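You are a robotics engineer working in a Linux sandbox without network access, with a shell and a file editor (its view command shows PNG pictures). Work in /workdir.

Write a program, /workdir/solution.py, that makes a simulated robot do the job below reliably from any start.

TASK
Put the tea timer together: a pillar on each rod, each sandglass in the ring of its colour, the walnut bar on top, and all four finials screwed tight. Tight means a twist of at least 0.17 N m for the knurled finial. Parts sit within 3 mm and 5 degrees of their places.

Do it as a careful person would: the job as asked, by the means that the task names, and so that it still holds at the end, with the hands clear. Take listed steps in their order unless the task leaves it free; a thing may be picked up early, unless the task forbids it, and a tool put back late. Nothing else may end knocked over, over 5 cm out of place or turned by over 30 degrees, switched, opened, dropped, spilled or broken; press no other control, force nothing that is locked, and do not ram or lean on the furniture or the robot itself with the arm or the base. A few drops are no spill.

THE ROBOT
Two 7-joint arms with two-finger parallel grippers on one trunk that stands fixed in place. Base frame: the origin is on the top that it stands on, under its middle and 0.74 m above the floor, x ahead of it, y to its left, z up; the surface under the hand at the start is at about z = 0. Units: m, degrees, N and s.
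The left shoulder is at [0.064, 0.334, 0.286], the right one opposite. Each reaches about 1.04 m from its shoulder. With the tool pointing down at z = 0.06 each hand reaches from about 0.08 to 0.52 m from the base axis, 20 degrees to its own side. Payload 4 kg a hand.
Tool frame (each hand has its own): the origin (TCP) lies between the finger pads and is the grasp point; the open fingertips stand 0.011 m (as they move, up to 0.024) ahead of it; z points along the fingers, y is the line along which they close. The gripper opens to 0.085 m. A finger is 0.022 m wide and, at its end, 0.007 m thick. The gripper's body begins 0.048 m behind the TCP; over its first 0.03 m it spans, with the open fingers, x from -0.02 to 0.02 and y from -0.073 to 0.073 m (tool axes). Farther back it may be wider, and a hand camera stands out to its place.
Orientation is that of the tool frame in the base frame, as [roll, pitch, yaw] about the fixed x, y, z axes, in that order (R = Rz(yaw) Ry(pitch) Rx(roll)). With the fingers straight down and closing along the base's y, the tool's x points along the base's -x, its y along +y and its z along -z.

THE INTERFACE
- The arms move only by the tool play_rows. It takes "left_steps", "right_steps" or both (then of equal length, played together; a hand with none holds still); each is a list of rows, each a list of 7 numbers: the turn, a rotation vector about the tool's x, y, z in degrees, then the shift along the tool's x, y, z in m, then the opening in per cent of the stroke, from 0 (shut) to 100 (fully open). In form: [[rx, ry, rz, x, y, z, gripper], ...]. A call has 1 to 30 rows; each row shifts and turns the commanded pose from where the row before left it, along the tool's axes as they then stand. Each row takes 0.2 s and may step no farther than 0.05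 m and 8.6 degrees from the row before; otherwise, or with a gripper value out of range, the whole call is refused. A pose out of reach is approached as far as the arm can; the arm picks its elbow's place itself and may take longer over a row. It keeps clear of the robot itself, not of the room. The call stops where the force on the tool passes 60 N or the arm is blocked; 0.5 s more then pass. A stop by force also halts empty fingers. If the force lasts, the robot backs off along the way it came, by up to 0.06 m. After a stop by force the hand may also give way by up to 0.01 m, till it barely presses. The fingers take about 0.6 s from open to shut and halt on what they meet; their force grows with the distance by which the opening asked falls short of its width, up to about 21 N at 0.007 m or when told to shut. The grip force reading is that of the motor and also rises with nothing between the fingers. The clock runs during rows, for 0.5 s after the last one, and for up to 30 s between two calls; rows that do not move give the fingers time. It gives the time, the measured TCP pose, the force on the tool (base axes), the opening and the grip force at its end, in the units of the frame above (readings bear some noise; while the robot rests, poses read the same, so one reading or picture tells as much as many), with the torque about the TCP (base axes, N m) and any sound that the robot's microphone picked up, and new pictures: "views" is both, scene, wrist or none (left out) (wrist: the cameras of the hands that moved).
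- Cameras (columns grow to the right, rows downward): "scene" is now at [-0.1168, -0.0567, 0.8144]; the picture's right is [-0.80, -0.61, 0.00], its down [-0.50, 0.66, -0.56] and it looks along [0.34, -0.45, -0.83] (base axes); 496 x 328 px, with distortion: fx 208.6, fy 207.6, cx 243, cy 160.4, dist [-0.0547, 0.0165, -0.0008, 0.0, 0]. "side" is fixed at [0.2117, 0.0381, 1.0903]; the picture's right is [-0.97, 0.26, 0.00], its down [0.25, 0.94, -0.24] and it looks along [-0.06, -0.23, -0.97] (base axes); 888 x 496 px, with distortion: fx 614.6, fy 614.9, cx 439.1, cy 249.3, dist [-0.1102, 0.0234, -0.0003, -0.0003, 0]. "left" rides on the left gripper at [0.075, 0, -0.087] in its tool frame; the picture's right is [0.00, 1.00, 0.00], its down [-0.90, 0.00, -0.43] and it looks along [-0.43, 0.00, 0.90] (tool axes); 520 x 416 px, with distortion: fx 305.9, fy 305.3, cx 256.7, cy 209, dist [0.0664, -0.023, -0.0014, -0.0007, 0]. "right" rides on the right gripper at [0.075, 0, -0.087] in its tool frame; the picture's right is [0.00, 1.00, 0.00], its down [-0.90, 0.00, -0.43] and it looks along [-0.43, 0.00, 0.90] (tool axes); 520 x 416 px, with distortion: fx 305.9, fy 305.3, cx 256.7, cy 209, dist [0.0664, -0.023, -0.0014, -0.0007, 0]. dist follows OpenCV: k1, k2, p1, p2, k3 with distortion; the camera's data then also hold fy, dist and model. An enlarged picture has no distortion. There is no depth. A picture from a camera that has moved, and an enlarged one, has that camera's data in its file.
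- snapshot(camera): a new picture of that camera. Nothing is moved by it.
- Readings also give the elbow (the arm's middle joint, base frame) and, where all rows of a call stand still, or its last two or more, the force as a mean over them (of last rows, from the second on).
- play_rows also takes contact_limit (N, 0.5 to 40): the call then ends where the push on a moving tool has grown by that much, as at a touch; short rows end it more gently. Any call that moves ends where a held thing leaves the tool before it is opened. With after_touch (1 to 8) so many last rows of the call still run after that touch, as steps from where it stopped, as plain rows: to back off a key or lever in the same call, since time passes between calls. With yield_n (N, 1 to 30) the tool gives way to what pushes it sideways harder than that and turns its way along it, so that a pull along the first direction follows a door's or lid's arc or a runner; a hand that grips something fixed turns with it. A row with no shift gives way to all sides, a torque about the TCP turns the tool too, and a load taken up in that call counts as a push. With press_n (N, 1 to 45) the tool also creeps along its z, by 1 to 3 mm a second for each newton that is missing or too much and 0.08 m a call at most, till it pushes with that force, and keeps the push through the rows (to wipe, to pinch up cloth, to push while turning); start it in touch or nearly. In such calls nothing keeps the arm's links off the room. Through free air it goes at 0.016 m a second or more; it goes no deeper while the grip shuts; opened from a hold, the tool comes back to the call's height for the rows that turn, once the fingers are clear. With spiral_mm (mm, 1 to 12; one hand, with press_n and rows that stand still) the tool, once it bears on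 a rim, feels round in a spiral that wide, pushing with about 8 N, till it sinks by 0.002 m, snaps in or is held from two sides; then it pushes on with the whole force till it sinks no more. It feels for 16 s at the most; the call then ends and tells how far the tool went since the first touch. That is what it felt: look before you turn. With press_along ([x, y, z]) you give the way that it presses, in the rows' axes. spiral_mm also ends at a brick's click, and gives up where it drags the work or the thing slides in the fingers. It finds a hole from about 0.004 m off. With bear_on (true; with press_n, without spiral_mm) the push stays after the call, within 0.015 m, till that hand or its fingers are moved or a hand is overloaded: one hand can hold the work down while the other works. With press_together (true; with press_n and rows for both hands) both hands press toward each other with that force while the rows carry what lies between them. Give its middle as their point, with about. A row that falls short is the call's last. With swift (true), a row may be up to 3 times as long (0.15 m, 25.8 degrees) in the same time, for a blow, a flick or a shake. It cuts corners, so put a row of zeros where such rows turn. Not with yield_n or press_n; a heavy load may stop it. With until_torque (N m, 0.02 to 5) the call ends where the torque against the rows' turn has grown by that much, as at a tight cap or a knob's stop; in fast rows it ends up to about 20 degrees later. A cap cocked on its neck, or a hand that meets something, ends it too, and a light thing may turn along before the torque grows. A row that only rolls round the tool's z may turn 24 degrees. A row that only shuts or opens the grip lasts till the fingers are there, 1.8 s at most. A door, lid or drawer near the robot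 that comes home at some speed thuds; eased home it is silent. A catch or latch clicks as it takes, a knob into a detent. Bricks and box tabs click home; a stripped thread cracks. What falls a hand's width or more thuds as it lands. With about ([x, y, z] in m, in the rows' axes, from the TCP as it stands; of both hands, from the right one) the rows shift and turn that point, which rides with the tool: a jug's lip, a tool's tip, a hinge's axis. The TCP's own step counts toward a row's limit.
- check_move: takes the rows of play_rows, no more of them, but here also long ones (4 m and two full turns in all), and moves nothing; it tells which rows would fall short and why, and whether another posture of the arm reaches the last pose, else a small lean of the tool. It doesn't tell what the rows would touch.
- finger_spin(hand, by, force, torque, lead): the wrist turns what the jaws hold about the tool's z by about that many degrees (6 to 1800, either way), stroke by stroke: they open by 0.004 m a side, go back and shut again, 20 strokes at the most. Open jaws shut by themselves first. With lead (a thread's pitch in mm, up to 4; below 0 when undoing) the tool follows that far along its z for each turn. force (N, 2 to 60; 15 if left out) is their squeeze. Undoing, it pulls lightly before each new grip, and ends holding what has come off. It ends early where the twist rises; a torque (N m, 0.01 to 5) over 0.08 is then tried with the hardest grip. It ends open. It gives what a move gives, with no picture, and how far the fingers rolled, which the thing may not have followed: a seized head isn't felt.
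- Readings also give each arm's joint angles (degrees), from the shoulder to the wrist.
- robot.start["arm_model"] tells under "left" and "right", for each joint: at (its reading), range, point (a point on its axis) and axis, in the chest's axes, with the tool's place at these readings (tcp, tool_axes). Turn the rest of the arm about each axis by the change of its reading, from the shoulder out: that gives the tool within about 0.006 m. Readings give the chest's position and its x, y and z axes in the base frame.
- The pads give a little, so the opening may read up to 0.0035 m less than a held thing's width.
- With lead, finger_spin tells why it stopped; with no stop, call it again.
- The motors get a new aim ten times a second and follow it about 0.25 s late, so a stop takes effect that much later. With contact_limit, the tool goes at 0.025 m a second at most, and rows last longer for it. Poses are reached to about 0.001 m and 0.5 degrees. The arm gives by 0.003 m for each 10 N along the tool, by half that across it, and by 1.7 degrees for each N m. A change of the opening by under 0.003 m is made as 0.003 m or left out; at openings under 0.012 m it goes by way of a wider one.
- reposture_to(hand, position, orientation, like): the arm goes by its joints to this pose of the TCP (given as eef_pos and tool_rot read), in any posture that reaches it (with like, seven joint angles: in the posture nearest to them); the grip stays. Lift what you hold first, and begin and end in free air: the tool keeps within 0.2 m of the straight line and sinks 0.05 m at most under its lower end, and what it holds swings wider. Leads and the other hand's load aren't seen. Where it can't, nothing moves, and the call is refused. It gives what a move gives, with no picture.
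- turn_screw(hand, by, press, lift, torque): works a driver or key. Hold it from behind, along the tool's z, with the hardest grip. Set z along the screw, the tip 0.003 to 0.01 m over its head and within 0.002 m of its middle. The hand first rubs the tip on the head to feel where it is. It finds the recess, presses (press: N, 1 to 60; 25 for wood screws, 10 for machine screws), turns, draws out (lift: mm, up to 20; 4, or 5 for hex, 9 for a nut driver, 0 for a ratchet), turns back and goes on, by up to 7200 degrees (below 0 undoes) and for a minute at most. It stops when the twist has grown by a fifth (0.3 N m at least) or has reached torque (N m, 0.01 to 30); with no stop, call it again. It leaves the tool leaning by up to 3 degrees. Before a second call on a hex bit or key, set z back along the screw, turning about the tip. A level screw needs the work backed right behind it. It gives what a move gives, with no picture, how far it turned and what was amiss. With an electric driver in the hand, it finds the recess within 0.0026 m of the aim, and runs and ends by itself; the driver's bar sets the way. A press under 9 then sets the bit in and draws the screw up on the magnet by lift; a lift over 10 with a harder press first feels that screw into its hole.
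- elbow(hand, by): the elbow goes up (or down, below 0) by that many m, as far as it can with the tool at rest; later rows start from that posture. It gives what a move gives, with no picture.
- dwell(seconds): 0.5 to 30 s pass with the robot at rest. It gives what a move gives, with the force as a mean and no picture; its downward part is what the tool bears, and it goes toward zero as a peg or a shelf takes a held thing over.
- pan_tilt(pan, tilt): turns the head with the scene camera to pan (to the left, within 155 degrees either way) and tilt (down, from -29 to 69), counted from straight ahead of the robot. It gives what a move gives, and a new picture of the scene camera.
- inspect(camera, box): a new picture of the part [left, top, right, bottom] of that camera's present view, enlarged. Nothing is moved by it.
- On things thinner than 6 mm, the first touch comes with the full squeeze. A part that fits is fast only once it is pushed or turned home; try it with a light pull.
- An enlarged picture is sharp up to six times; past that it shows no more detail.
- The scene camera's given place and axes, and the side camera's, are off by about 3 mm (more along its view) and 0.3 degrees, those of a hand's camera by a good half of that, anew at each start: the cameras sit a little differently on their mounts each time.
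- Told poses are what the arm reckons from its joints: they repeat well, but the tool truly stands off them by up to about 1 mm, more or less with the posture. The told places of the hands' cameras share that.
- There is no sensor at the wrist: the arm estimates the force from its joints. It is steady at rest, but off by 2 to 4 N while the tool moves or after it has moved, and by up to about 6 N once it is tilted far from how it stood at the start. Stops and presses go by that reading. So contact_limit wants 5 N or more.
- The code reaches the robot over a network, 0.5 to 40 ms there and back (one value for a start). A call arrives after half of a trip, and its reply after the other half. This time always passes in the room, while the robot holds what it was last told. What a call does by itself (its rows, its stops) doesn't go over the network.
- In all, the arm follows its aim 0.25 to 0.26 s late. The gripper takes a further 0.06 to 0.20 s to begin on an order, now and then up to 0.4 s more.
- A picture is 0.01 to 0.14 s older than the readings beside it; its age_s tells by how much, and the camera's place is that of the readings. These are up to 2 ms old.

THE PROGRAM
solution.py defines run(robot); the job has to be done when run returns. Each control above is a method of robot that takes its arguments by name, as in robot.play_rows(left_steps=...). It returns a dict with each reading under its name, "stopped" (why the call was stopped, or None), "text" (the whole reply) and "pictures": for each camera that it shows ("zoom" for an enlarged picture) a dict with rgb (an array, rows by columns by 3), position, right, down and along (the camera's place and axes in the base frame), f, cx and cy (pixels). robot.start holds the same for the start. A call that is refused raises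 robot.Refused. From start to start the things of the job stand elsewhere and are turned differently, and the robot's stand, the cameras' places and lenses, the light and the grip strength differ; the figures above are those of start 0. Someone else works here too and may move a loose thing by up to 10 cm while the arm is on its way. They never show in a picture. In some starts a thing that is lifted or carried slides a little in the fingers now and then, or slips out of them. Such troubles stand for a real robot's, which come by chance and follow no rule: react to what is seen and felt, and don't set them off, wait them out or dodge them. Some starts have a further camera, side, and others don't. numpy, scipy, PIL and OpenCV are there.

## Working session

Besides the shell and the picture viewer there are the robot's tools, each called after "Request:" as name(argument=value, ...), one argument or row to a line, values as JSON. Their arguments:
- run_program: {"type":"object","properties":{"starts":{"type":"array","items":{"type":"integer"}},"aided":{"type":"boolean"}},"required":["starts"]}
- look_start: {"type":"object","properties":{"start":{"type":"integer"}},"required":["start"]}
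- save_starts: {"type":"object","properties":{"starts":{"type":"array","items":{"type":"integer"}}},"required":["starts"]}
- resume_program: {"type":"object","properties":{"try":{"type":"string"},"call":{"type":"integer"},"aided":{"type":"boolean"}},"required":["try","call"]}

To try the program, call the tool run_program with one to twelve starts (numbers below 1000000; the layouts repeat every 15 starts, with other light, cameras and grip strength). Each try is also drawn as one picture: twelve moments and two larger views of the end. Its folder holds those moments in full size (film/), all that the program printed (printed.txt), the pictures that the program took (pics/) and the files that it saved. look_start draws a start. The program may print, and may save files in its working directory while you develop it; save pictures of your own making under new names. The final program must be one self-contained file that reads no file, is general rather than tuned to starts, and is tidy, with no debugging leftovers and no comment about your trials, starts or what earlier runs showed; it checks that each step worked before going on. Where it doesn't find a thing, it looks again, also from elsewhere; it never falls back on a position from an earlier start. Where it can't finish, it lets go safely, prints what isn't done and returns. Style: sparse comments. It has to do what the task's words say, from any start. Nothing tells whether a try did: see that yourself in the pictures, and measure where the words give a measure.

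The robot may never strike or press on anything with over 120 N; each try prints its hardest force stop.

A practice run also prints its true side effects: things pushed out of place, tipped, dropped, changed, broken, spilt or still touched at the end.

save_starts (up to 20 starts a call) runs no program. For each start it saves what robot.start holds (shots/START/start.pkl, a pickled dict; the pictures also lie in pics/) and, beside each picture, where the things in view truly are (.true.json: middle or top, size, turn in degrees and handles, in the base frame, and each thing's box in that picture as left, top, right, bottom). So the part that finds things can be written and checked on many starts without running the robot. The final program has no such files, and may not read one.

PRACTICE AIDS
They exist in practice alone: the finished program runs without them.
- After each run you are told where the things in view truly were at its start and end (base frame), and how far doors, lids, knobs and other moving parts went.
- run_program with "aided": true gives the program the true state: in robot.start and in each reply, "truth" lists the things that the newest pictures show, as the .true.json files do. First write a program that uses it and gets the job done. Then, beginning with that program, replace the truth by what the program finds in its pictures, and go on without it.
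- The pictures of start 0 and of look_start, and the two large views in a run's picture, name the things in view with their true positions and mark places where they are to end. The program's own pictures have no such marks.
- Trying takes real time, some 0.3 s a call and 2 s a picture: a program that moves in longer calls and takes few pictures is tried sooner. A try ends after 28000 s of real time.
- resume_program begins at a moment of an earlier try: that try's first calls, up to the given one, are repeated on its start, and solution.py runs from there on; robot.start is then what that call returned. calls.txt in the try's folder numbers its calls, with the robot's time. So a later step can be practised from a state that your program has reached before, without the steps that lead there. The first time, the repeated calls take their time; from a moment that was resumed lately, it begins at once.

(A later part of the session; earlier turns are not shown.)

```bash
cd /workdir && cat src/g_job.py
```

```text
# ---------------------------------------------------------------- the job

@dataclass(eq=False)
class Slot:
    """A part's place on the base, and how far above it the part first meets its rod or ring."""
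    kind: str
    colour: str
    seat: tuple
    mouth: float
    thing: Thing | None = None
    done: bool = False

    @property
    def name(self):
        return Thing(self.kind, None, self.colour).name


def tool_for(kind, pose, grasp, near):
    """Of the tool poses that go with a thing's pose and a grasp, the nearest to the given one."""
    tools = Space.spins(kind, pose) @ inverse(grasp)
    return tools[np.abs(tools - near).sum((1, 2)).argmin()]


class Job:
    def __init__(self, robot):
        self.space = Space([Arm(name, robot.start) for name in ("left", "right")], robot.start)
        self.drive = Driver(robot, self.space)
        self.eyes = Eyes(self.drive)
        self.base = None
        self.slots = [Slot("pillar", "", (x, 0, SLAB[2]), ROD_TIP - SLAB[2]) for x in RODS]
        self.slots += [Slot("glass", hue, (x, 0, SLAB[2] - SEAT_DEPTH), SEAT_DEPTH) for hue, x in RINGS.items()]
        self.slots += [Slot("bar", "", (0, 0, BAR_SEAT), ROD_TIP - BAR_SEAT)]
        self.slots += [Slot("finial", "", (x, 0, THREAD_START), ROD_TIP - THREAD_START) for x in RODS]

    def assemble(self):
        self.eyes.search()
        if not self.eyes.known("base"):
            raise Trouble("the base was not found")
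        self.base = self.eyes.known("base")[0]
        for arm in self.space.arms:
            with suppress(Blocked):
                self.eyes.calibrate(arm, self.base)
        trouble, setbacks = None, 0
        for _ in range(90):
            try:
                if trouble:
                    self.recover(trouble)
                    trouble = None
                if not self.advance():
                    return
            except Trouble as error:
                trouble, setbacks = error, setbacks + 1
                if setbacks > 14:
                    raise

    def advance(self):
        """Does the next step; tells whether there was one."""
        self.adopt()
        pending = [slot for slot in self.slots if not slot.done]
        slots = [slot for slot in pending if slot.kind == pending[0].kind]
        if not slots:
            return False
        for slot in slots:
            if slot.thing:
                self.screw(slot)
                return True
        if len(self.loose(slots[0].kind)) < len(slots):
            self.eyes.search()
            if self.adopt():
                return True
        if slots[0].kind == "bar":
            self.check_glasses()
        thing, plan, slot, spot = self.choose(slots)
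        if self.take(thing, plan):
            self.put(plan.arm, slot, spot)
            self.space.refused.clear()
        return True

    def loose(self, kind):
        return [thing for thing in self.eyes.known(kind) if thing.support is not self.base]

    def seat(self, slot, thing):
        thing.pose, thing.support = self.goal(slot), self.base
        slot.thing, slot.done = thing, slot.kind != "finial"

    def adopt(self):
        """Counts loose parts that are seen in their places as put there; tells whether there were any."""
        pairs = [(slot, thing) for slot in self.slots if not slot.thing for thing in self.loose(slot.kind)
                 if thing.colour == slot.colour and thing.upright and np.linalg.norm(thing.at - self.goal(slot)[:3, 3]) < 0.003]
        for pair in pairs:
            self.seat(*pair)
        self.base.colour = "" if self.loose("bar") or not self.eyes.known("bar") else "walnut"
        return bool(pairs)

    def goal(self, slot):
        return self.base.pose @ frame(slot.seat)

    def choose(self, slots):
        """The part to move next and the way to do it, with its slot or else a spot to take it from again."""
        loose = self.loose(slots[0].kind)
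        if not loose:
            raise Trouble(f"no {slots[0].name} was found")
        plans = {}
        for thing in loose:
            fitting = [slot for slot in slots if slot.colour == thing.colour]
            ways = self.space.transfers(thing, [self.goal(slot) for slot in fitting])
            plans.update({(thing, slot): way for slot, way in zip(fitting, ways)})
        costs = np.array([[getattr(plans.get((thing, slot), Transfer), "cost", 50) for slot in slots] for thing in loose])
        pairs = [(loose[i], slots[j]) for i, j in zip(*linear_sum_assignment(costs))]
        options = [(plans[pair].cost, pair[0], plans[pair], pair[1], None) for pair in pairs if plans.get(pair)]
        limit = min([option[0] for option in options], default=np.inf) - 2
        for thing, slot in plans if limit > 2 else []:
            if (thing, slot) in pairs or thing.colour:
                options += self.relays(thing, self.goal(slot), limit)
        if not options:
            raise Trouble(f"no way was found to bring a {loose[0].name} to its place")
        return min(options, key=lambda option: option[0])[1:]

    def relays(self, thing, goal, limit):
        """The ways to bring a thing to the goal in two grips, by way of a bare spot."""
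        spots = self.eyes.ground.clearings(self.space, thing, (thing.at + goal[:3, 3]) / 2, 20)
        options = []
        for spot, first in zip(spots, self.space.transfers(thing, spots, limit)):
            second = first and self.space.transfers(replace(thing, pose=spot), [goal], limit - first.cost)[0]
            if second:
                limit = first.cost + second.cost
                options.append((limit + 2, thing, first, None, spot))
        return options

    def approach(self, arm, stop):
        """Goes to the top of a stop's way; a way that the arm cannot take is not planned again."""
        try:
            self.drive.travel(arm, stop.poses)
            if not self.drive.can_follow(arm, stop.poses[1:]):
                raise Blocked(f"the {arm.name} arm cannot go down there")
        except Blocked:
            self.space.refused.append((arm, stop.poses[0]))
            raise

    def take(self, thing, plan):
        """Picks the thing up; tells whether it was where the plan had it."""
        drive, eyes, arm, poses = self.drive, self.eyes, plan.arm, plan.pick.poses
        drive.grip(arm, open_gap(thing.kind))
        self.approach(arm, plan.pick)
        view = eyes.snapshot(arm.name)
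        eyes.review(view)
        if not eyes.track(view, thing):
            self.space.refused.append((arm, poses[0]))
            self.doubt(thing, view)
            return False
        tool = tool_for(thing.kind, thing.pose, plan.grasp, poses[-1])
        if strayed(tool, poses[-1], 0.004):
            return False
        drive.glide(arm, shifted(poses[1:-1], tool[:3, 3] - poses[-1, :3, 3]))
        is_there = eyes.track(eyes.snapshot(arm.name), thing)
        closer = tool_for(thing.kind, thing.pose, plan.grasp, tool)
        if not is_there or strayed(closer, tool, 0.003):
            if not is_there:
                self.space.refused.append((arm, poses[0]))
            drive.follow(arm, poses[-2::-1])
            return False
        for _ in range(2):
            if drive.follow(arm, [closer], 0.005, touch=8):
                break
        if np.linalg.norm(drive.miss(arm, closer)) > 0.003:
            self.space.refused.append((arm, poses[0]))
            raise Trouble(f"something was in the way to the {thing.name}")
        drive.settle(arm, closer, 0.0006)
        drive.grip(arm, 0)
        drive.check_width(arm, thing.kind)
        grasp = inverse(drive.tool(arm)) @ closer @ plan.grasp
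        grasp[1, 3], thing.support = 0.0, None
        drive.held[arm] = thing, grasp
        if not drive.follow(arm, shifted(poses[-2::-1], closer[:3, 3] - poses[-1, :3, 3])):
            raise Trouble(f"the {thing.name} would not come up")
        if not eyes.gauge(arm, eyes.snapshot(arm.name)):
            raise Trouble(f"the {thing.name} does not sit in the fingers as it should")
        return True

    def doubt(self, thing, view):
        """Looks for a thing from elsewhere; one that is not there is struck off and searched for."""
        other = self.eyes.look_at(thing.middle, [view.eye])
        if not (other and self.eyes.track(other, thing)):
            self.drive.lose(thing)
            self.eyes.mirages = self.eyes.mirages[-2:] + [thing]
            self.eyes.search()

    def sight_base(self, arm):
        """Measures the base from the hand, stepping aside if the load hides it."""
        drive, eyes, here = self.drive, self.eyes, self.drive.aim[arm]
        if drive.held[arm][0].kind != "bar" and eyes.track(eyes.snapshot(arm.name), self.base):
            return
        asides = shifted(here, np.outer([-0.09, 0.09], here[:3, 1]))
        costs = self.space.pose_cost(arm, asides[:, None], drive.gap(arm), self.space.solids([drive.held[arm][0]]))
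        for aside in asides[np.argsort(costs)[:np.isfinite(costs).sum()]]:
            drive.travel(arm, np.array([aside, here]))
            is_seen = eyes.track(eyes.snapshot(arm.name), self.base)
            drive.follow(arm, [here])
            if is_seen:
                return
        raise Trouble("the base is not where it was")

    def bring(self, arm, slot, spot):
        """Carries the held thing over its slot or spot; returns the way down and a function for the tool's last pose."""
        drive, thing = self.drive, self.drive.held[arm][0]

        def goal():
            return self.goal(slot) if slot else spot

        def end():
            return tool_for(thing.kind, goal(), drive.held[arm][1], stop.poses[-1])

        for _ in range(4):
            for stop in self.space.places(arm, thing, drive.held[arm][1], goal())[:1]:
                with suppress(Blocked):
                    self.approach(arm, stop)
                    if slot:
                        self.sight_base(arm)
                    self.eyes.gauge(arm, self.eyes.snapshot(arm.name))
                    if not strayed(end(), stop.poses[-1], 0.006):
                        return stop.poses, end
        raise Trouble(f"the {thing.name} could not be brought over its place")

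    def put(self, arm, slot, spot=None):
        """Sets the held thing into its slot, or else down on the spot."""
        drive, thing = self.drive, self.drive.held[arm][0]
        poses, end = self.bring(arm, slot, spot)
        self.insert(arm, end, slot.mouth if slot else 0.0)
        drive.release(arm, open_gap(thing.kind))
        if slot:
            self.seat(slot, thing)
        else:
            thing.pose = spot
        drive.follow(arm, shifted(poses[-2::-1], -drive.miss(arm, poses[-1]) * [1, 1, 0]))
        view = self.eyes.snapshot(arm.name)
        if slot:
            self.confirm([slot], view)
        elif not self.eyes.track(view, thing):
            self.doubt(thing, view)

    def insert(self, arm, end, mouth):
        """Lowers the held thing until it rests with the tool at end(), measuring anew before each attempt."""
        drive, eyes, thing = self.drive, self.eyes, self.drive.held[arm][0]
        for attempt in range(4):
            over = shifted(end(), (mouth + 0.005) * UP)
            drive.glide(arm, [over])
            view = eyes.snapshot(arm.name)
            eyes.gauge(arm, view)
            if mouth and thing.kind != "bar":
                eyes.track(view, self.base)
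            if strayed(shifted(end(), (mouth + 0.005) * UP), over, 0.006):
                continue
            seat = end()
            drive.glide(arm, [shifted(seat, (mouth + 0.003) * UP)])
            trim = drive.settle(arm, shifted(seat, (mouth + 0.003) * UP)) * [1, 1, 0]
            if self.lower(arm, shifted(seat, trim)):
                return
            if attempt and mouth:
                drive.feel_in(arm)
                if self.lower(arm, shifted(seat, -drive.miss(arm, seat) * [1, 1, 0])):
                    return
        raise Trouble(f"the {thing.name} would not go into its place")

    def lower(self, arm, seat):
        """Goes down by touch; tells whether the touch came at the seat."""
        left = np.inf
        for _ in range(3):
            self.drive.follow(arm, [shifted(seat, -0.005 * UP)], 0.003, touch=6)
            before, left = left, -self.drive.miss(arm, seat)[2]
            if left < SEATED or before - left < 0.001:
                break
        return left < SEATED

    def confirm(self, slots, view=None):
        """Checks in pictures that the parts are in their places; those that are not are struck off."""
        eyes, tried = self.eyes, []
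        while slots and len(tried) < 3:
            view = view or eyes.look_at(np.mean([slot.thing.middle for slot in slots], 0), tried)
            if not view:
                break
            eyes.track(view, self.base)
            slots, tried, view = [slot for slot in slots if not eyes.shows(view, slot.thing)], tried + [view.eye], None
        for slot in slots:
            self.drive.lose(slot.thing)
            slot.thing, slot.done = None, False
        if slots:
            raise Trouble(f"the {slots[0].name} is not in its place")

    def check_glasses(self):
        """The sandglasses can be knocked over until the bar is on."""
        if not self.base.colour:
            self.confirm([slot for slot in self.slots if slot.kind == "glass" and slot.done])

    def screw(self, slot):
        """Runs a finial down its rod, one stroke of the wrist at a time, and tightens it."""
        drive, finial = self.drive, slot.thing
        arm, stop, stroke = min(((arm, *self.space.wrenches(arm, finial)) for arm in self.space.arms),
                                key=lambda option: option[1].cost + np.linalg.norm(drive.miss(option[0], option[1].poses[0])))
        if not np.isfinite(stop.cost):
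            raise Trouble("no hand can turn the finial")
        drive.grip(arm, open_gap("finial"))
        planned = finial.at
        self.approach(arm, stop)
        if not self.eyes.track(self.eyes.snapshot(arm.name), self.base):
            raise Trouble("the base is not where it was")
        if np.linalg.norm(finial.at - planned) > 0.004:
            return
        pose = shifted(stop.poses[-1], finial.at - planned)
        drive.glide(arm, [pose])
        drive.settle(arm, pose)
        pose = shifted(drive.aim[arm], (FINIAL_SEAT - finial.at[2]) * UP)
        while (thread := finial.at[2] - FINIAL_SEAT) > 0.0001:
            drive.wind(arm, shifted(pose, thread * UP), stroke)
            finial.pose = shifted(finial.pose, -min(PITCH * stroke / (2 * np.pi), thread) * UP)
        self.tighten(arm, pose, stroke)
        drive.follow(arm, [shifted(drive.aim[arm], 0.05 * UP)])
        slot.done = True

    def tighten(self, arm, pose, stroke):
        """Twists until the torque is felt, then as far as the pads hold. Weak ones bite better with their tips on the bar."""
        drive = self.drive
        for torque in TORQUES:
            is_tight = any(drive.twist(arm, pose, stroke, torque) for _ in range(int(7 / stroke) + 1))
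            for _ in range(1 if is_tight else 2):
                drive.wind(arm, pose, stroke, 0.0035 * (not is_tight or drive.squeeze.get(arm, 0) < 33))
            if is_tight:
                return
        raise Trouble("a finial does not get tight")

    def let_go(self):
        """Sets down whatever is held and takes the hands up out of the things."""
        drive = self.drive
        for arm in self.space.arms:
            if arm not in drive.held and drive.opening[arm] == 0:
                drive.grip(arm, drive.gap(arm) + 0.012)
            drive.rise(arm)
        for arm, (thing, _) in list(drive.held.items()):
            for spot in self.eyes.ground.clearings(self.space, thing, thing.at, 8):
                if arm in drive.held:
                    with suppress(Trouble):
                        self.put(arm, None, spot)

    def recover(self, trouble):
        self.let_go()
        if self.drive.mishap is not None or not isinstance(trouble, Blocked):
            self.eyes.search()
            self.adopt()
            self.check_glasses()

    def undone(self):
        return [slot.name for slot in self.slots if not slot.done]


def run(robot):
    job = Job(robot)
    try:
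        job.assemble()
    except Trouble as trouble:
        print("Stopped:", trouble)
    finally:
        with suppress(Trouble):
            job.let_go()
    print("Not done: " + ", ".join(job.undone()) if job.undone() else "The tea timer is put together.")
```

```bash
cd /workdir && cat tail.py x3.py dv.py ev.py t16.py b.sh; ls runs | tail -30
```

```text
# ================================================================ DEV TAIL
import pickle, time, traceback, functools
np.set_printoptions(precision=4, suppress=True, linewidth=200)
LOG = open('log.txt', 'w'); SHOTS = []; DEV = dict(n=0, depth=0, tag='', truth=None, job=None, events=[])
def log(*a): print('  ' * DEV['depth'] + ' '.join(str(x) for x in a), file=LOG, flush=True)
def event(*a): DEV['events'].append(f"{DEV['n']}:" + ' '.join(str(x) for x in a)); log('EVENT', *a)
def brief(x):
    if isinstance(x, Thing): return f"<{x.name} {x.at.round(4)} tilt {np.degrees(np.arccos(np.clip(x.pose[2,2],-1,1))):.1f} yaw {np.degrees(heading(x.pose)):.1f} sc {x.score:.2f}/{x.seen:.2f}>"
    if isinstance(x, Arm): return x.name
    if isinstance(x, Transfer): return f"plan({x.arm.name},cost {x.cost:.1f},lean {np.degrees(np.arccos(-x.pick.poses[-1][2,2].clip(-1,1))):.0f})"
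    if isinstance(x, Stop): return f"stop({x.poses[-1][:3,3].round(3)},cost {x.cost:.1f})"
    if isinstance(x, Slot): return f"slot({x.kind},{x.seat[0]})"
    if isinstance(x, View): return f"view{getattr(x,'no','')}"
    if isinstance(x, np.ndarray): return str(x[..., :3, 3].reshape(-1, 3)[-1].round(4)) if x.shape[-2:] == (4, 4) else str(x.round(4)) if x.size < 8 else '[..]'
    if isinstance(x, (list, tuple)): return '(' + ', '.join(map(brief, x[:6])) + ')'
    if isinstance(x, float): return f'{x:.4f}'
    return '' if callable(x) else str(x)
def traced(owner, name, opening=True, show=lambda r: True):
    f = owner[name] if isinstance(owner, dict) else getattr(owner, name)
    def g(*a, **k):
        args = ', '.join(brief(x) for x in a[0 if isinstance(owner, dict) else 1:]); t0 = time.process_time()
        if opening: log(f'> {name}({args})')
        DEV['depth'] += 1; old = DEV['tag']; DEV['tag'] = name
        try: r = f(*a, **k)
        except Trouble as e:
            DEV['depth'] -= 1; log(f'< {name} raised {e!r}')
            if not getattr(e, 'told', 0): e.told = 1; event(type(e).__name__, str(e)[:110])
            raise
        finally: DEV['tag'] = old
        DEV['depth'] -= 1; dt = time.process_time() - t0
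        if (r is not None or not opening) and show(r): log(f"< {name}{'' if opening else '('+args+')'} = {brief(r)}" + (f' [{dt:.1f}s]' if dt > 1 else ''))
        return r
    if isinstance(owner, dict): owner[name] = g
    else: setattr(owner, name, g)
_call = Driver.call
def call(s, control, **a):
    try: r = _call(s, control, **a)
    except Blocked as e: log('REFUSED', control, a if control != 'play_rows' else '', e); raise
    DEV['n'] += 1
    h = 'left' if ('left_steps' in a or a.get('hand') == 'left') else 'right'
    ex = [l for l in r['text'].split('\n') if not l.startswith(('time_s', 'left_', 'right_', 'chest', 'head', 'left joints', 'right joints'))]
    if 'left_eef_pos' in r:
        log(DEV['n'], control, h[0], r['time_s'], r[h + '_eef_pos'], r[h + '_tool_rot'], 'F', r[h + '_ft_force'], 'T', r[h + '_torque'][2], 'gap', r[h + '_finger_gap'], 'gf', r[h + '_gripper_force'], {k: round(float(v), 2) for k, v in a.items() if k in ('contact_limit', 'by', 'torque', 'spiral_mm')} or '', ex or '', r[h + '_joint angles'] if control in ('reposture_to', 'finger_spin') else '')
        if 'spiral_mm' in a: event('spiral')
    elif control == 'check_move' and 'short' in r['text']: log(DEV['n'], control, ex)
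    if r.get('truth') is not None: DEV['truth'] = r['truth']
    return r
Driver.call = call
_view = Eyes.view
def view(s, camera, picture):
    v = _view(s, camera, picture); v.no = len(SHOTS); d = s.drive
    ok, jpg = cv2.imencode('.png', np.ascontiguousarray(picture['rgb'][..., ::-1]))
    SHOTS.append(dict(n=DEV['n'], tag=DEV['tag'], camera=camera, png=jpg, pic={k: x for k, x in picture.items() if k != 'rgb'}, balls=v.balls, solids=v.solids, gain=np.median(s.gains[camera], 0), correction=s.corrections[camera].copy(), truth=DEV['truth'],
        things=[(t.kind, t.pose.copy(), t.colour) for t in s.space.things], held={a.name: (t.kind, t.colour, g) for a, (t, g) in d.held.items()}, tools={a.name: d.tool(a) for a in s.space.arms}))
    log(f"view{v.no} call {DEV['n']} {camera}"); return v
Eyes.view = view
_track = Eyes.track
def track(s, v, t):
    before = t.pose; f = refit(v, t, s.space.solids([t]), 0.004); r = _track(s, v, t); d = t.at - before[:3, 3]
    log(f"track {t.name} {r} sc {f.score:.2f}/{f.seen:.2f} at {t.at.round(4)} d {(d*1e3).round(1)} tilt {np.degrees(np.arccos(t.pose[2,2].clip(-1,1))):.1f}" + (f" yaw {np.degrees(heading(t.pose)):.2f}" if t.kind in ('base', 'bar', 'holder') else ''))
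    if np.linalg.norm(d) > 0.015: event('moved', t.name, before[:3, 3].round(3), d.round(3))
    return r
Eyes.track = track
_gauge = Eyes.gauge
def gauge(s, arm, v):
    t, g0 = s.drive.held[arm]; r = _gauge(s, arm, v); g = s.drive.held[arm][1]; f = rated(v, t, s.space.solids([t]))
    d = (g - g0)[:3, 3] * 1e3; rot = np.degrees(Rotation.from_matrix(g[:3, :3] @ g0[:3, :3].T).as_rotvec())
    log(f"gauge {t.name} {r} sc {f.score:.2f}/{f.seen:.2f} foot {(g[:3,3]*1e3).round(1)} d {d.round(1)} rot {rot.round(1)}")
    if np.linalg.norm(d) > 2.5 or np.abs(rot).max() > 3 or not r: event('gauge', t.name, r, d.round(1), rot.round(0))
    return r
Eyes.gauge = gauge
_cal = Eyes.calibrate
def calibrate(s, arm, base):
    _cal(s, arm, base); c = s.corrections[arm.name]; log('correction', arm.name, (c[:3, 3] * 1e3).round(2), np.degrees(Rotation.from_matrix(c[:3, :3]).as_rotvec()).round(2), brief(base))
Eyes.calibrate = calibrate
_take_in = Eyes.take_in
def take_in(s, v):
    old = list(s.space.things); t0 = time.process_time(); _take_in(s, v)
    for t in s.space.things:
        if t not in old: log('NEW', brief(t))
    log('missing', s.missing(), 'clutter', s.space.clutter.n, f'[{time.process_time()-t0:.1f}s]')
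Eyes.take_in = take_in
_lower = Job.lower
def lower(s, arm, seat):
    r = _lower(s, arm, seat); log('lowered', r, (s.drive.miss(arm, seat) * -1e3).round(1))
    if not r: event('jam', s.drive.held[arm][0].name, round(-s.drive.miss(arm, seat)[2] * 1e3, 1))
    return r
Job.lower = lower
def true_yaw(d, arm):
    if DEV['truth'] is None: return ''
    T = _call(d, 'snapshot', camera=arm.name).get('truth') or []; DEV['n'] += 1; p = d.tool(arm)[:3, 3]
    return [(t['yaw'], t['centre'][2]) for t in T if 'finial' in t['name'] and np.hypot(*(p - t['centre'])[:2]) < 0.02] + [t['yaw'] for t in T if 'timer base' in t['name']]
_twist, _wind = Driver.twist, Driver.wind
def twist(s, arm, pose, angle, torque):
    a = true_yaw(s, arm); r = _twist(s, arm, pose, angle, torque); log('TWIST', arm.name, torque, r, round(s.reading['fingers rolled']), a, true_yaw(s, arm)); DEV['tw'] = DEV.get('tw', '') + (f'{torque} ' if r else '.'); return r
def wind(s, arm, pose, angle, dip=0.0):
    _wind(s, arm, pose, angle, dip)
    if dip: log('PRESSED', true_yaw(s, arm))
Driver.twist, Driver.wind = twist, wind
for n in ('choose', 'take', 'put', 'insert', 'confirm', 'screw', 'doubt', 'sight_base', 'recover', 'let_go', 'approach'): traced(Job, n)
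for n in ('search', 'look_at', 'calibrate', 'rummage'): traced(Eyes, n)
_unearth = unearth
def unearth(views, thing, near, solids):
    t0 = time.process_time(); r = _unearth(views, thing, near, solids)
    log('UNEARTH', thing.name, [v.no for v in views], near.round(3), brief(r), true_near(r.middle if r else near, thing.kind), f'[{time.process_time()-t0:.1f}s]'); return r
def true_near(p, kind):
    T = [t for t in DEV['truth'] or [] if {'glass': 'sandglass', 'bar': 'top bar', 'pillar': 'brass pillar'}.get(kind, kind) in t['name']]
    t = min(T, key=lambda t: np.linalg.norm(p - t['centre']), default=None)
    return t and f"true {t['centre']} tilt {t['tilt']} yaw {t['yaw']} err {((p - t['centre']) * 1e3).round(0)}"

for n in ('park',): traced(Driver, n)
traced(Driver, 'way_to', False, lambda r: r is None or len(r) > 2)
_recover, _choose = Job.recover, Job.choose
def recover(s, t):
    DEV['rec'] = DEV.get('rec', 0) + 1
    if DEV['rec'] > MAX_REC or s.drive.reading['time_s'] > 3000: raise Trouble('DEV GUARD ' + str(t))
    _recover(s, t)
def choose(s, slots):
    DEV['ch'] = DEV.get('ch', 0) + 1
    if DEV['ch'] > 26: DEV['rec'] = 99; raise Trouble('too many choices')
    return _choose(s, slots)
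Job.recover, Job.choose, MAX_REC = recover, choose, 3
_run = run
def run(robot):
    if NO_SIDE: robot.start['pictures'].pop('side', None)
    try: _run(robot)
    except Exception: log(traceback.format_exc()); print(traceback.format_exc()[-700:])
    finally:
        pickle.dump(SHOTS, open('shots.pkl', 'wb')); print('calls', DEV['n'], 'cpu', round(time.process_time()), DEV.get('tw', '')); print('; '.join(DEV['events'])[:700])
NO_SIDE = False

# ---- DEV: deliberate drops, to practise finding and picking up fallen parts
DROP_KINDS, STOP_AFTER, MAX_REC = dict(pillar=1, glass=1, finial=1, bar=0), 9, 9
_bring, _advance = Job.bring, Job.advance
def bring(s, arm, slot, spot):
    d, t = s.drive, s.drive.held[arm][0]
    if 'rng' not in DEV:
        rng = DEV['rng'] = np.random.default_rng(int(d.robot.start['pictures']['scene']['rgb'].sum()))
        DEV['due'] = {k: [int(x) for x in rng.permutation(dict(pillar=4, glass=3, bar=1, finial=max(STOP_AFTER - 8, 1))[k])[:n]] for k, n in DROP_KINDS.items()}
    rng, nth = DEV['rng'], sum(x.done for x in s.slots if x.kind == t.kind)
    if slot and nth in DEV['due'][t.kind]:
        DEV['due'][t.kind].remove(nth); u = np.clip(rng.uniform(-0.15, 1.1), 0, 1)
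        stop = s.space.places(arm, t, d.held[arm][1], s.goal(slot))[0]; d.make_room(arm, stop.poses)
        path = d.way_to(arm, arm.solve(stop.poses[0])[0]); Q = sweep(path); k = int(u * (len(Q) - 1))
        if k: d.go(arm, [Q[0]] + [q for q in path[1:-1] if np.abs(Q[:k] - q).sum(1).min() < 1e-9] + [Q[k]])
        way = (arm.forward(Q[min(k + 6, len(Q) - 1)])[2] - arm.forward(Q[k])[2])[:3, 3] * [1, 1, 0] * (k > 0); way = unit(way) * min(np.linalg.norm(way), .06)
        d.opening[arm] = 100 * (WIDTH[t.kind] + 0.008) / STROKE; g = d.held.pop(arm)
        d.follow(arm, [shifted(d.aim[arm], way)]); d.held[arm] = g; d.grip(arm, 0); event('INJECT', t.name, round(u, 2), d.tool(arm)[:3, 3].round(2)); d.check_hold(arm)
    return _bring(s, arm, slot, spot)
def advance(s):
    return sum(x.done for x in s.slots) < STOP_AFTER and _advance(s)
Job.bring, Job.advance = bring, advance
"""dev viewer: load(dir) -> list of shots; V(x) -> View; TH(x) -> things"""
from lib import *
def load(d): return pickle.load(open((d if d.startswith('/') else f'/workdir/runs/{d}')+'/shots.pkl','rb'))
def V(x): return View(dict(x['pic'],rgb=cv2.imdecode(x['png'],1)[...,::-1]),x['balls'],x['solids'],x['gain'],x['correction'])
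def TH(x): return [Thing(k,p,c) for k,p,c in x['things']]
def save(ims,cols=2,out='pics/a.png'):
    h=max(i.shape[0] for i in ims); w=max(i.shape[1] for i in ims); rows=-(-len(ims)//cols); M=np.zeros((rows*h,cols*w,3),np.uint8)
    for k,i in enumerate(ims): M[k//cols*h:k//cols*h+i.shape[0],k%cols*w:k%cols*w+i.shape[1]]=i
    Image.fromarray(M).save('/workdir/'+out)
if __name__=='__main__':
    S=load(sys.argv[1]); ims=[]
    for a in sys.argv[2:]:
        mode=a.lstrip('0123456789-'); x=S[int(a[:len(a)-len(mode)])]; v=V(x)
        im=classes(v) if 'c' in mode else np.clip(v.rgb,0,255).astype(np.uint8) if 'r' in mode else draw(v,TH(x),k=2 if 'z' in mode else 1)
        if im.shape[1]>1100: im=cv2.resize(im,None,fx=1040/im.shape[1],fy=1040/im.shape[1],interpolation=cv2.INTER_AREA)
        ims.append(cv2.putText(np.ascontiguousarray(im),f"{a} {x['tag']} {x['camera']}",(4,14),0,.45,(255,255,0),1))
    save(ims,min(len(ims),3 if ims[0].shape[1]<600 else 2))
import re,sys
# ev.py RUN [from_call [to_call]] : compact story of a run
run=sys.argv[1]; lo,hi=(list(map(int,sys.argv[2:]))+[0,99999][len(sys.argv)-2:])[:2]; n=0; v=''; last=None
for l in open(f'/workdir/runs/{run}/log.txt'):
    l=re.sub(r'\s+',' ',l).strip(); l=re.sub(r'(\d\.\d{3})\d+',r'\1',l).replace('[ ','[')
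    m=re.match(r'(\d+) [a-z_]+ [lr] ',l) or re.match(r'view\d+ call (\d+)',l)
    if m: n=int(m[1])
    if l.startswith('view'): v=l.split()[0][4:]
    if lo<=n<=hi and re.match(r'NEW|EVENT|< choose =|> rummage|UNEARTH|REFUSED|> doubt|track .* False',l):
        l=l.replace('< choose = ','C').replace('EVENT ','E ')[:170]
        if l!=last: print(n,'v'+v,l)
        last=l
from dv import *
S=load('018_start1'); I=[i for i,x in enumerate(S) if x['tag']=='calibrate']; print(I)
for I in (I[:3],I[3:]):
  views=[V(S[i]) for i in I]; T=TH(S[I[-1]+1])
  for t in T:
    if t.kind in WIDTH and sum(rated(v,t,[s for o in T if o is not t for s in solids_of(o)]).seen>.4 for v in views)>1:
        sol=[s for o in T if o is not t for s in solids_of(o)]; t0=time.time(); r=unearth(views,Thing(t.kind,frame(),t.colour),t.at,sol)
        print(t.name,t.at.round(3),r and (round(r.score,2),round(r.seen,2),((r.middle-t.middle)*1e3).round(1),r.pose[:3,2].round(2),((settled(r,sol).middle-t.middle)*1e3).round(1)),round(time.time()-t0,1))
#!/bin/bash
# b.sh [final|noside]
cd /workdir
if [ "$1" = final ]; then cat src/*.py > solution.py; else cat src/*.py tail.py > solution.py; fi
[ "$1" = noside ] && echo "NO_SIDE = True" >> solution.py
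[ -n "$2" ] && cat $2 >> solution.py
python3 -m py_compile solution.py && wc -l solution.py
009_start1
010_start1
011_start0
011_start1
011_start9
012_start1
013_start0
013_start1
013_start2
013_start9
014_start0
015_start0
016_start0
017_start0
018_start0
018_start1
018_start13
018_start2
018_start3
018_start4
018_start8
018_start9
019_start20
019_start21
019_start22
019_start24
019_start25
019_start26
019_start27
019_start29
```

```bash
cd /workdir; grep -n "REFUSED" runs/019_start27/log.txt | cut -c1-420 | head -5
```

```text
419:    REFUSED reposture_to {'hand': 'left', 'position': [0.3316142414302492, -0.3427434370244461, 0.23287052729992355], 'orientation': [137.28217630733226, 22.467427100258785, 29.056173550926243], 'like': [61.473278060815694, 36.80213574461692, 0.42910488766493676, 88.02880019021683, -59.13686941395765, 19.151700502568477, -48.31620973456432]} reposture_to was refused: it found no way there; nothing moved
423:    REFUSED reposture_to {'hand': 'left', 'position': [0.32929280942605216, -0.3559678653359002, 0.2340264725606076], 'orientation': [136.97264731956525, 22.66611494083121, 25.062598609708807], 'like': [60.42177743123076, 38.60485028051884, -0.15, 84.48894775702148, -58.19952450315515, 23.002159877055245, -46.52177445794658]} reposture_to was refused: it found no way there; nothing moved
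427:    REFUSED reposture_to {'hand': 'left', 'position': [0.3241801071129704, -0.3722987133655654, 0.23651891293028304], 'orientation': [136.42081532651451, 22.957872877645595, 20.788616137655975], 'like': [60.109088800205406, 40.672982439917426, -0.15, 80.30247143565732, -57.597793487563784, 27.179169946934056, -44.94554257733333]} reposture_to was refused: it found no way there; nothing moved
434:    REFUSED reposture_to {'hand': 'left', 'position': [0.31708862968044704, -0.3917666154860285, 0.24089670830809318], 'orientation': [135.51626347447146, 23.446932899300446, 16.19379843913695], 'like': [60.03343562955472, 43.092625360100556, -0.15, 75.28749647792841, -57.09696798648554, 31.620789106554028, -43.70204193041836]} reposture_to was refused: it found no way there; nothing moved
444:        REFUSED reposture_to {'hand': 'left', 'position': [0.3201572026960167, -0.36483041680528466, 0.2596572442435908], 'orientation': [173.08956705926852, -51.636517569977016, -62.6359599018696], 'like': [68.38763779430083, 34.926147928631295, -0.19914639664450579, 90.06420554633317, -35.429999600309095, 3.7817995079858995, 31.790893542558972]} reposture_to was refused: it found no way there; nothing moved
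```

```bash
cd /workdir && python3 ev.py 019_start27 | head -60
```

```text
1 v0 NEW <base [0.25 -0.306 0. ] tilt 0.0 yaw -44.9 sc 0.89/1.00>
1 v0 NEW <holder [0.173 -0.135 0. ] tilt 0.0 yaw 41.1 sc 0.83/1.00>
1 v0 NEW <walnut bar [0.512 -0.472 0.014 ] tilt 0.0 yaw 153.2 sc 0.80/1.00>
1 v0 NEW <rest [0.512 -0.472 0. ] tilt 0.0 yaw 153.2 sc 0.00/0.00>
1 v0 NEW <green sandglass [0.124 0.043 0. ] tilt 0.0 yaw 0.0 sc 0.70/1.00>
1 v0 NEW <yellow sandglass [-0.037 -0.191 -0. ] tilt 0.0 yaw -0.0 sc 0.61/1.00>
1 v0 NEW <red sandglass [0.074 -0.102 -0. ] tilt 0.0 yaw 0.0 sc 0.68/1.00>
1 v0 NEW <pillar [0.239 -0.078 0.012 ] tilt 0.1 yaw 41.1 sc 0.35/0.77>
1 v0 NEW <pillar [0.151 -0.155 0.012 ] tilt 0.2 yaw 41.1 sc 0.35/0.75>
1 v0 NEW <pillar [0.195 -0.116 0.012 ] tilt 0.1 yaw 41.1 sc 0.34/0.76>
1 v0 NEW <pillar [0.108 -0.194 0.012 ] tilt 1.0 yaw 41.1 sc 0.33/0.75>
1 v0 NEW <finial [0.361 -0.538 -0. ] tilt 0.0 yaw 0.0 sc 0.77/1.00>
1 v0 NEW <finial [0.305 -0.523 -0. ] tilt 0.0 yaw -0.0 sc 0.77/1.00>
1 v0 NEW <finial [0.328 -0.452 -0. ] tilt 0.0 yaw -0.0 sc 0.70/1.00>
13 v3 > rummage([0.11 -0.43 0. ], 1)
15 v4 > rummage([0.23 -0.54 0. ], 1)
17 v5 NEW <finial [0.246 -0.531 0. ] tilt 0.0 yaw 0.0 sc 0.57/1.00>
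33 v11 C(<pillar [0.241 -0.078 0.012 ] tilt 0.1 yaw 41.0 sc 0.35/0.77>, plan(right,cost 0.8,lean 0), slot(pillar,0.09), None) [4.8s]
48 v14 E INJECT pillar 0.86 [0.31 -0.37 0.24]
48 v14 E Trouble the pillar slipped out of the fingers
62 v18 > rummage([0.364 -0.282 0.008 ], 4)
68 v21 UNEARTH pillar [19, 20, 21] [0.365 -0.282 0.008] <pillar [0.345 -0.320 0.007] tilt 89.8 yaw 152.2 sc 0.57/1.00> true [0.365, -0.282, 0.008] tilt 90 yaw -27.0 err [0. 0. -
68 v21 C(<pillar [0.196 -0.117 0.012 ] tilt 0.2 yaw 41.2 sc 0.34/0.76>, plan(right,cost 1.0,lean 0), slot(pillar,0.09), None) [3.8s]
97 v29 C(<pillar [0.153 -0.156 0.012 ] tilt 0.5 yaw 41.2 sc 0.35/0.75>, plan(left,cost 1.0,lean 0), slot(pillar,-0.03), None) [2.3s]
121 v36 C(<pillar [0.108 -0.193 0.012 ] tilt 0.2 yaw 40.8 sc 0.33/0.75>, plan(left,cost 1.6,lean 10), slot(pillar,-0.09), None) [1.2s]
146 v43 C(<pillar [0.346 -0.319 0.008 ] tilt 90.0 yaw 152.7 sc 0.57/1.00>, plan(right,cost 2.1,lean 20), None, [0.378 -0.050 0.008 ]) [4.7s]
173 v49 C(<pillar [0.377 -0.049 0.008 ] tilt 90.0 yaw 166.6 sc 0.57/1.00>, plan(left,cost 1.8,lean 50), slot(pillar,0.03), None)
189 v52 REFUSED reposture_to {'hand': 'left', 'position': [0.331, -0.342, 0.232], 'orientation': [137.282, 22.467, 29.056], 'like': [61.473, 36.802, 0.429, 88.028, -59.136, 19.15
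189 v52 E Blocked reposture_to was refused: it found no way there; nothing moved
189 v52 REFUSED reposture_to {'hand': 'left', 'position': [0.329, -0.355, 0.234], 'orientation': [136.972, 22.666, 25.062], 'like': [60.421, 38.604, -0.15, 84.488, -58.199, 23.00
189 v52 E Blocked reposture_to was refused: it found no way there; nothing moved
189 v52 REFUSED reposture_to {'hand': 'left', 'position': [0.324, -0.372, 0.236], 'orientation': [136.420, 22.957, 20.788], 'like': [60.109, 40.672, -0.15, 80.302, -57.597, 27.17
189 v52 E Blocked reposture_to was refused: it found no way there; nothing moved
190 v52 REFUSED reposture_to {'hand': 'left', 'position': [0.317, -0.391, 0.240], 'orientation': [135.516, 23.446, 16.193], 'like': [60.033, 43.092, -0.15, 75.287, -57.096, 31.62
190 v52 E Blocked reposture_to was refused: it found no way there; nothing moved
190 v52 E Trouble the pillar could not be brought over its place
190 v52 REFUSED reposture_to {'hand': 'left', 'position': [0.320, -0.364, 0.259], 'orientation': [173.089, -51.636, -62.635], 'like': [68.387, 34.926, -0.199, 90.064, -35.429, 3.
190 v52 E Blocked reposture_to was refused: it found no way there; nothing moved
190 v52 REFUSED reposture_to {'hand': 'left', 'position': [0.302, -0.351, 0.253], 'orientation': [-162.221, -43.137, -100.146], 'like': [68.320, 33.956, -0.162, 87.896, -20.827, 
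190 v52 E Blocked reposture_to was refused: it found no way there; nothing moved
190 v52 REFUSED reposture_to {'hand': 'left', 'position': [0.317, -0.351, 0.226], 'orientation': [-168.850, -37.988, -96.177], 'like': [65.860, 38.145, -0.157, 80.587, -19.564, 2
190 v52 E Blocked reposture_to was refused: it found no way there; nothing moved
190 v52 REFUSED reposture_to {'hand': 'left', 'position': [0.322, -0.350, 0.264], 'orientation': [-161.755, -48.240, -95.268], 'like': [67.529, 33.236, -0.182, 91.080, -29.702, 5
190 v52 E Blocked reposture_to was refused: it found no way there; nothing moved
190 v52 E Trouble the pillar could not be brought over its place
190 v52 REFUSED reposture_to {'hand': 'left', 'position': [0.271, -0.384, 0.246], 'orientation': [133.325, -7.947, 5.729], 'like': [71.978, 36.758, -0.176, 85.048, -17.094, 11.60
190 v52 E Blocked reposture_to was refused: it found no way there; nothing moved
190 v52 E Trouble the pillar could not be brought over its place
190 v52 REFUSED reposture_to {'hand': 'left', 'position': [0.310, -0.365, 0.259], 'orientation': [-159.744, -44.268, -102.744], 'like': [67.984, 35.094, -0.171, 86.019, -23.775, 
190 v52 E Blocked reposture_to was refused: it found no way there; nothing moved
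190 v52 REFUSED reposture_to {'hand': 'left', 'position': [0.326, -0.364, 0.249], 'orientation': [-154.655, -39.635, -110.681], 'like': [66.751, 36.719, -0.163, 83.526, -20.122, 
190 v52 E Blocked reposture_to was refused: it found no way there; nothing moved
190 v52 REFUSED reposture_to {'hand': 'left', 'position': [0.339, -0.311, 0.236], 'orientation': [-163.591, -41.996, -93.740], 'like': [64.706, 32.715, -0.161, 92.844, -19.556, 1
190 v52 E Blocked reposture_to was refused: it found no way there; nothing moved
190 v52 REFUSED reposture_to {'hand': 'left', 'position': [0.314, -0.373, 0.243], 'orientation': [176.140, -46.629, -72.246], 'like': [66.764, 37.588, -0.190, 83.749, -31.975, 14
190 v52 E Blocked reposture_to was refused: it found no way there; nothing moved
190 v52 E Trouble the pillar could not be brought over its place
190 v52 REFUSED reposture_to {'hand': 'left', 'position': [0.468, -0.191, 0.183], 'orientation': [179.967, -50.111, -42.711], 'like': [56.920, 34.647, 0.0, 108.040, -42.774, -16.
190 v52 E Blocked reposture_to was refused: it found no way there; nothing moved
190 v52 E Trouble the pillar could not be brought over its placeTraceback (most recent call last):
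  File "/workdir/ev.py", line 11, in <module>
    if l!=last: print(n,'v'+v,l)
                ~~~~~^^^^^^^^^^^
BrokenPipeError: [Errno 32] Broken pipe
```

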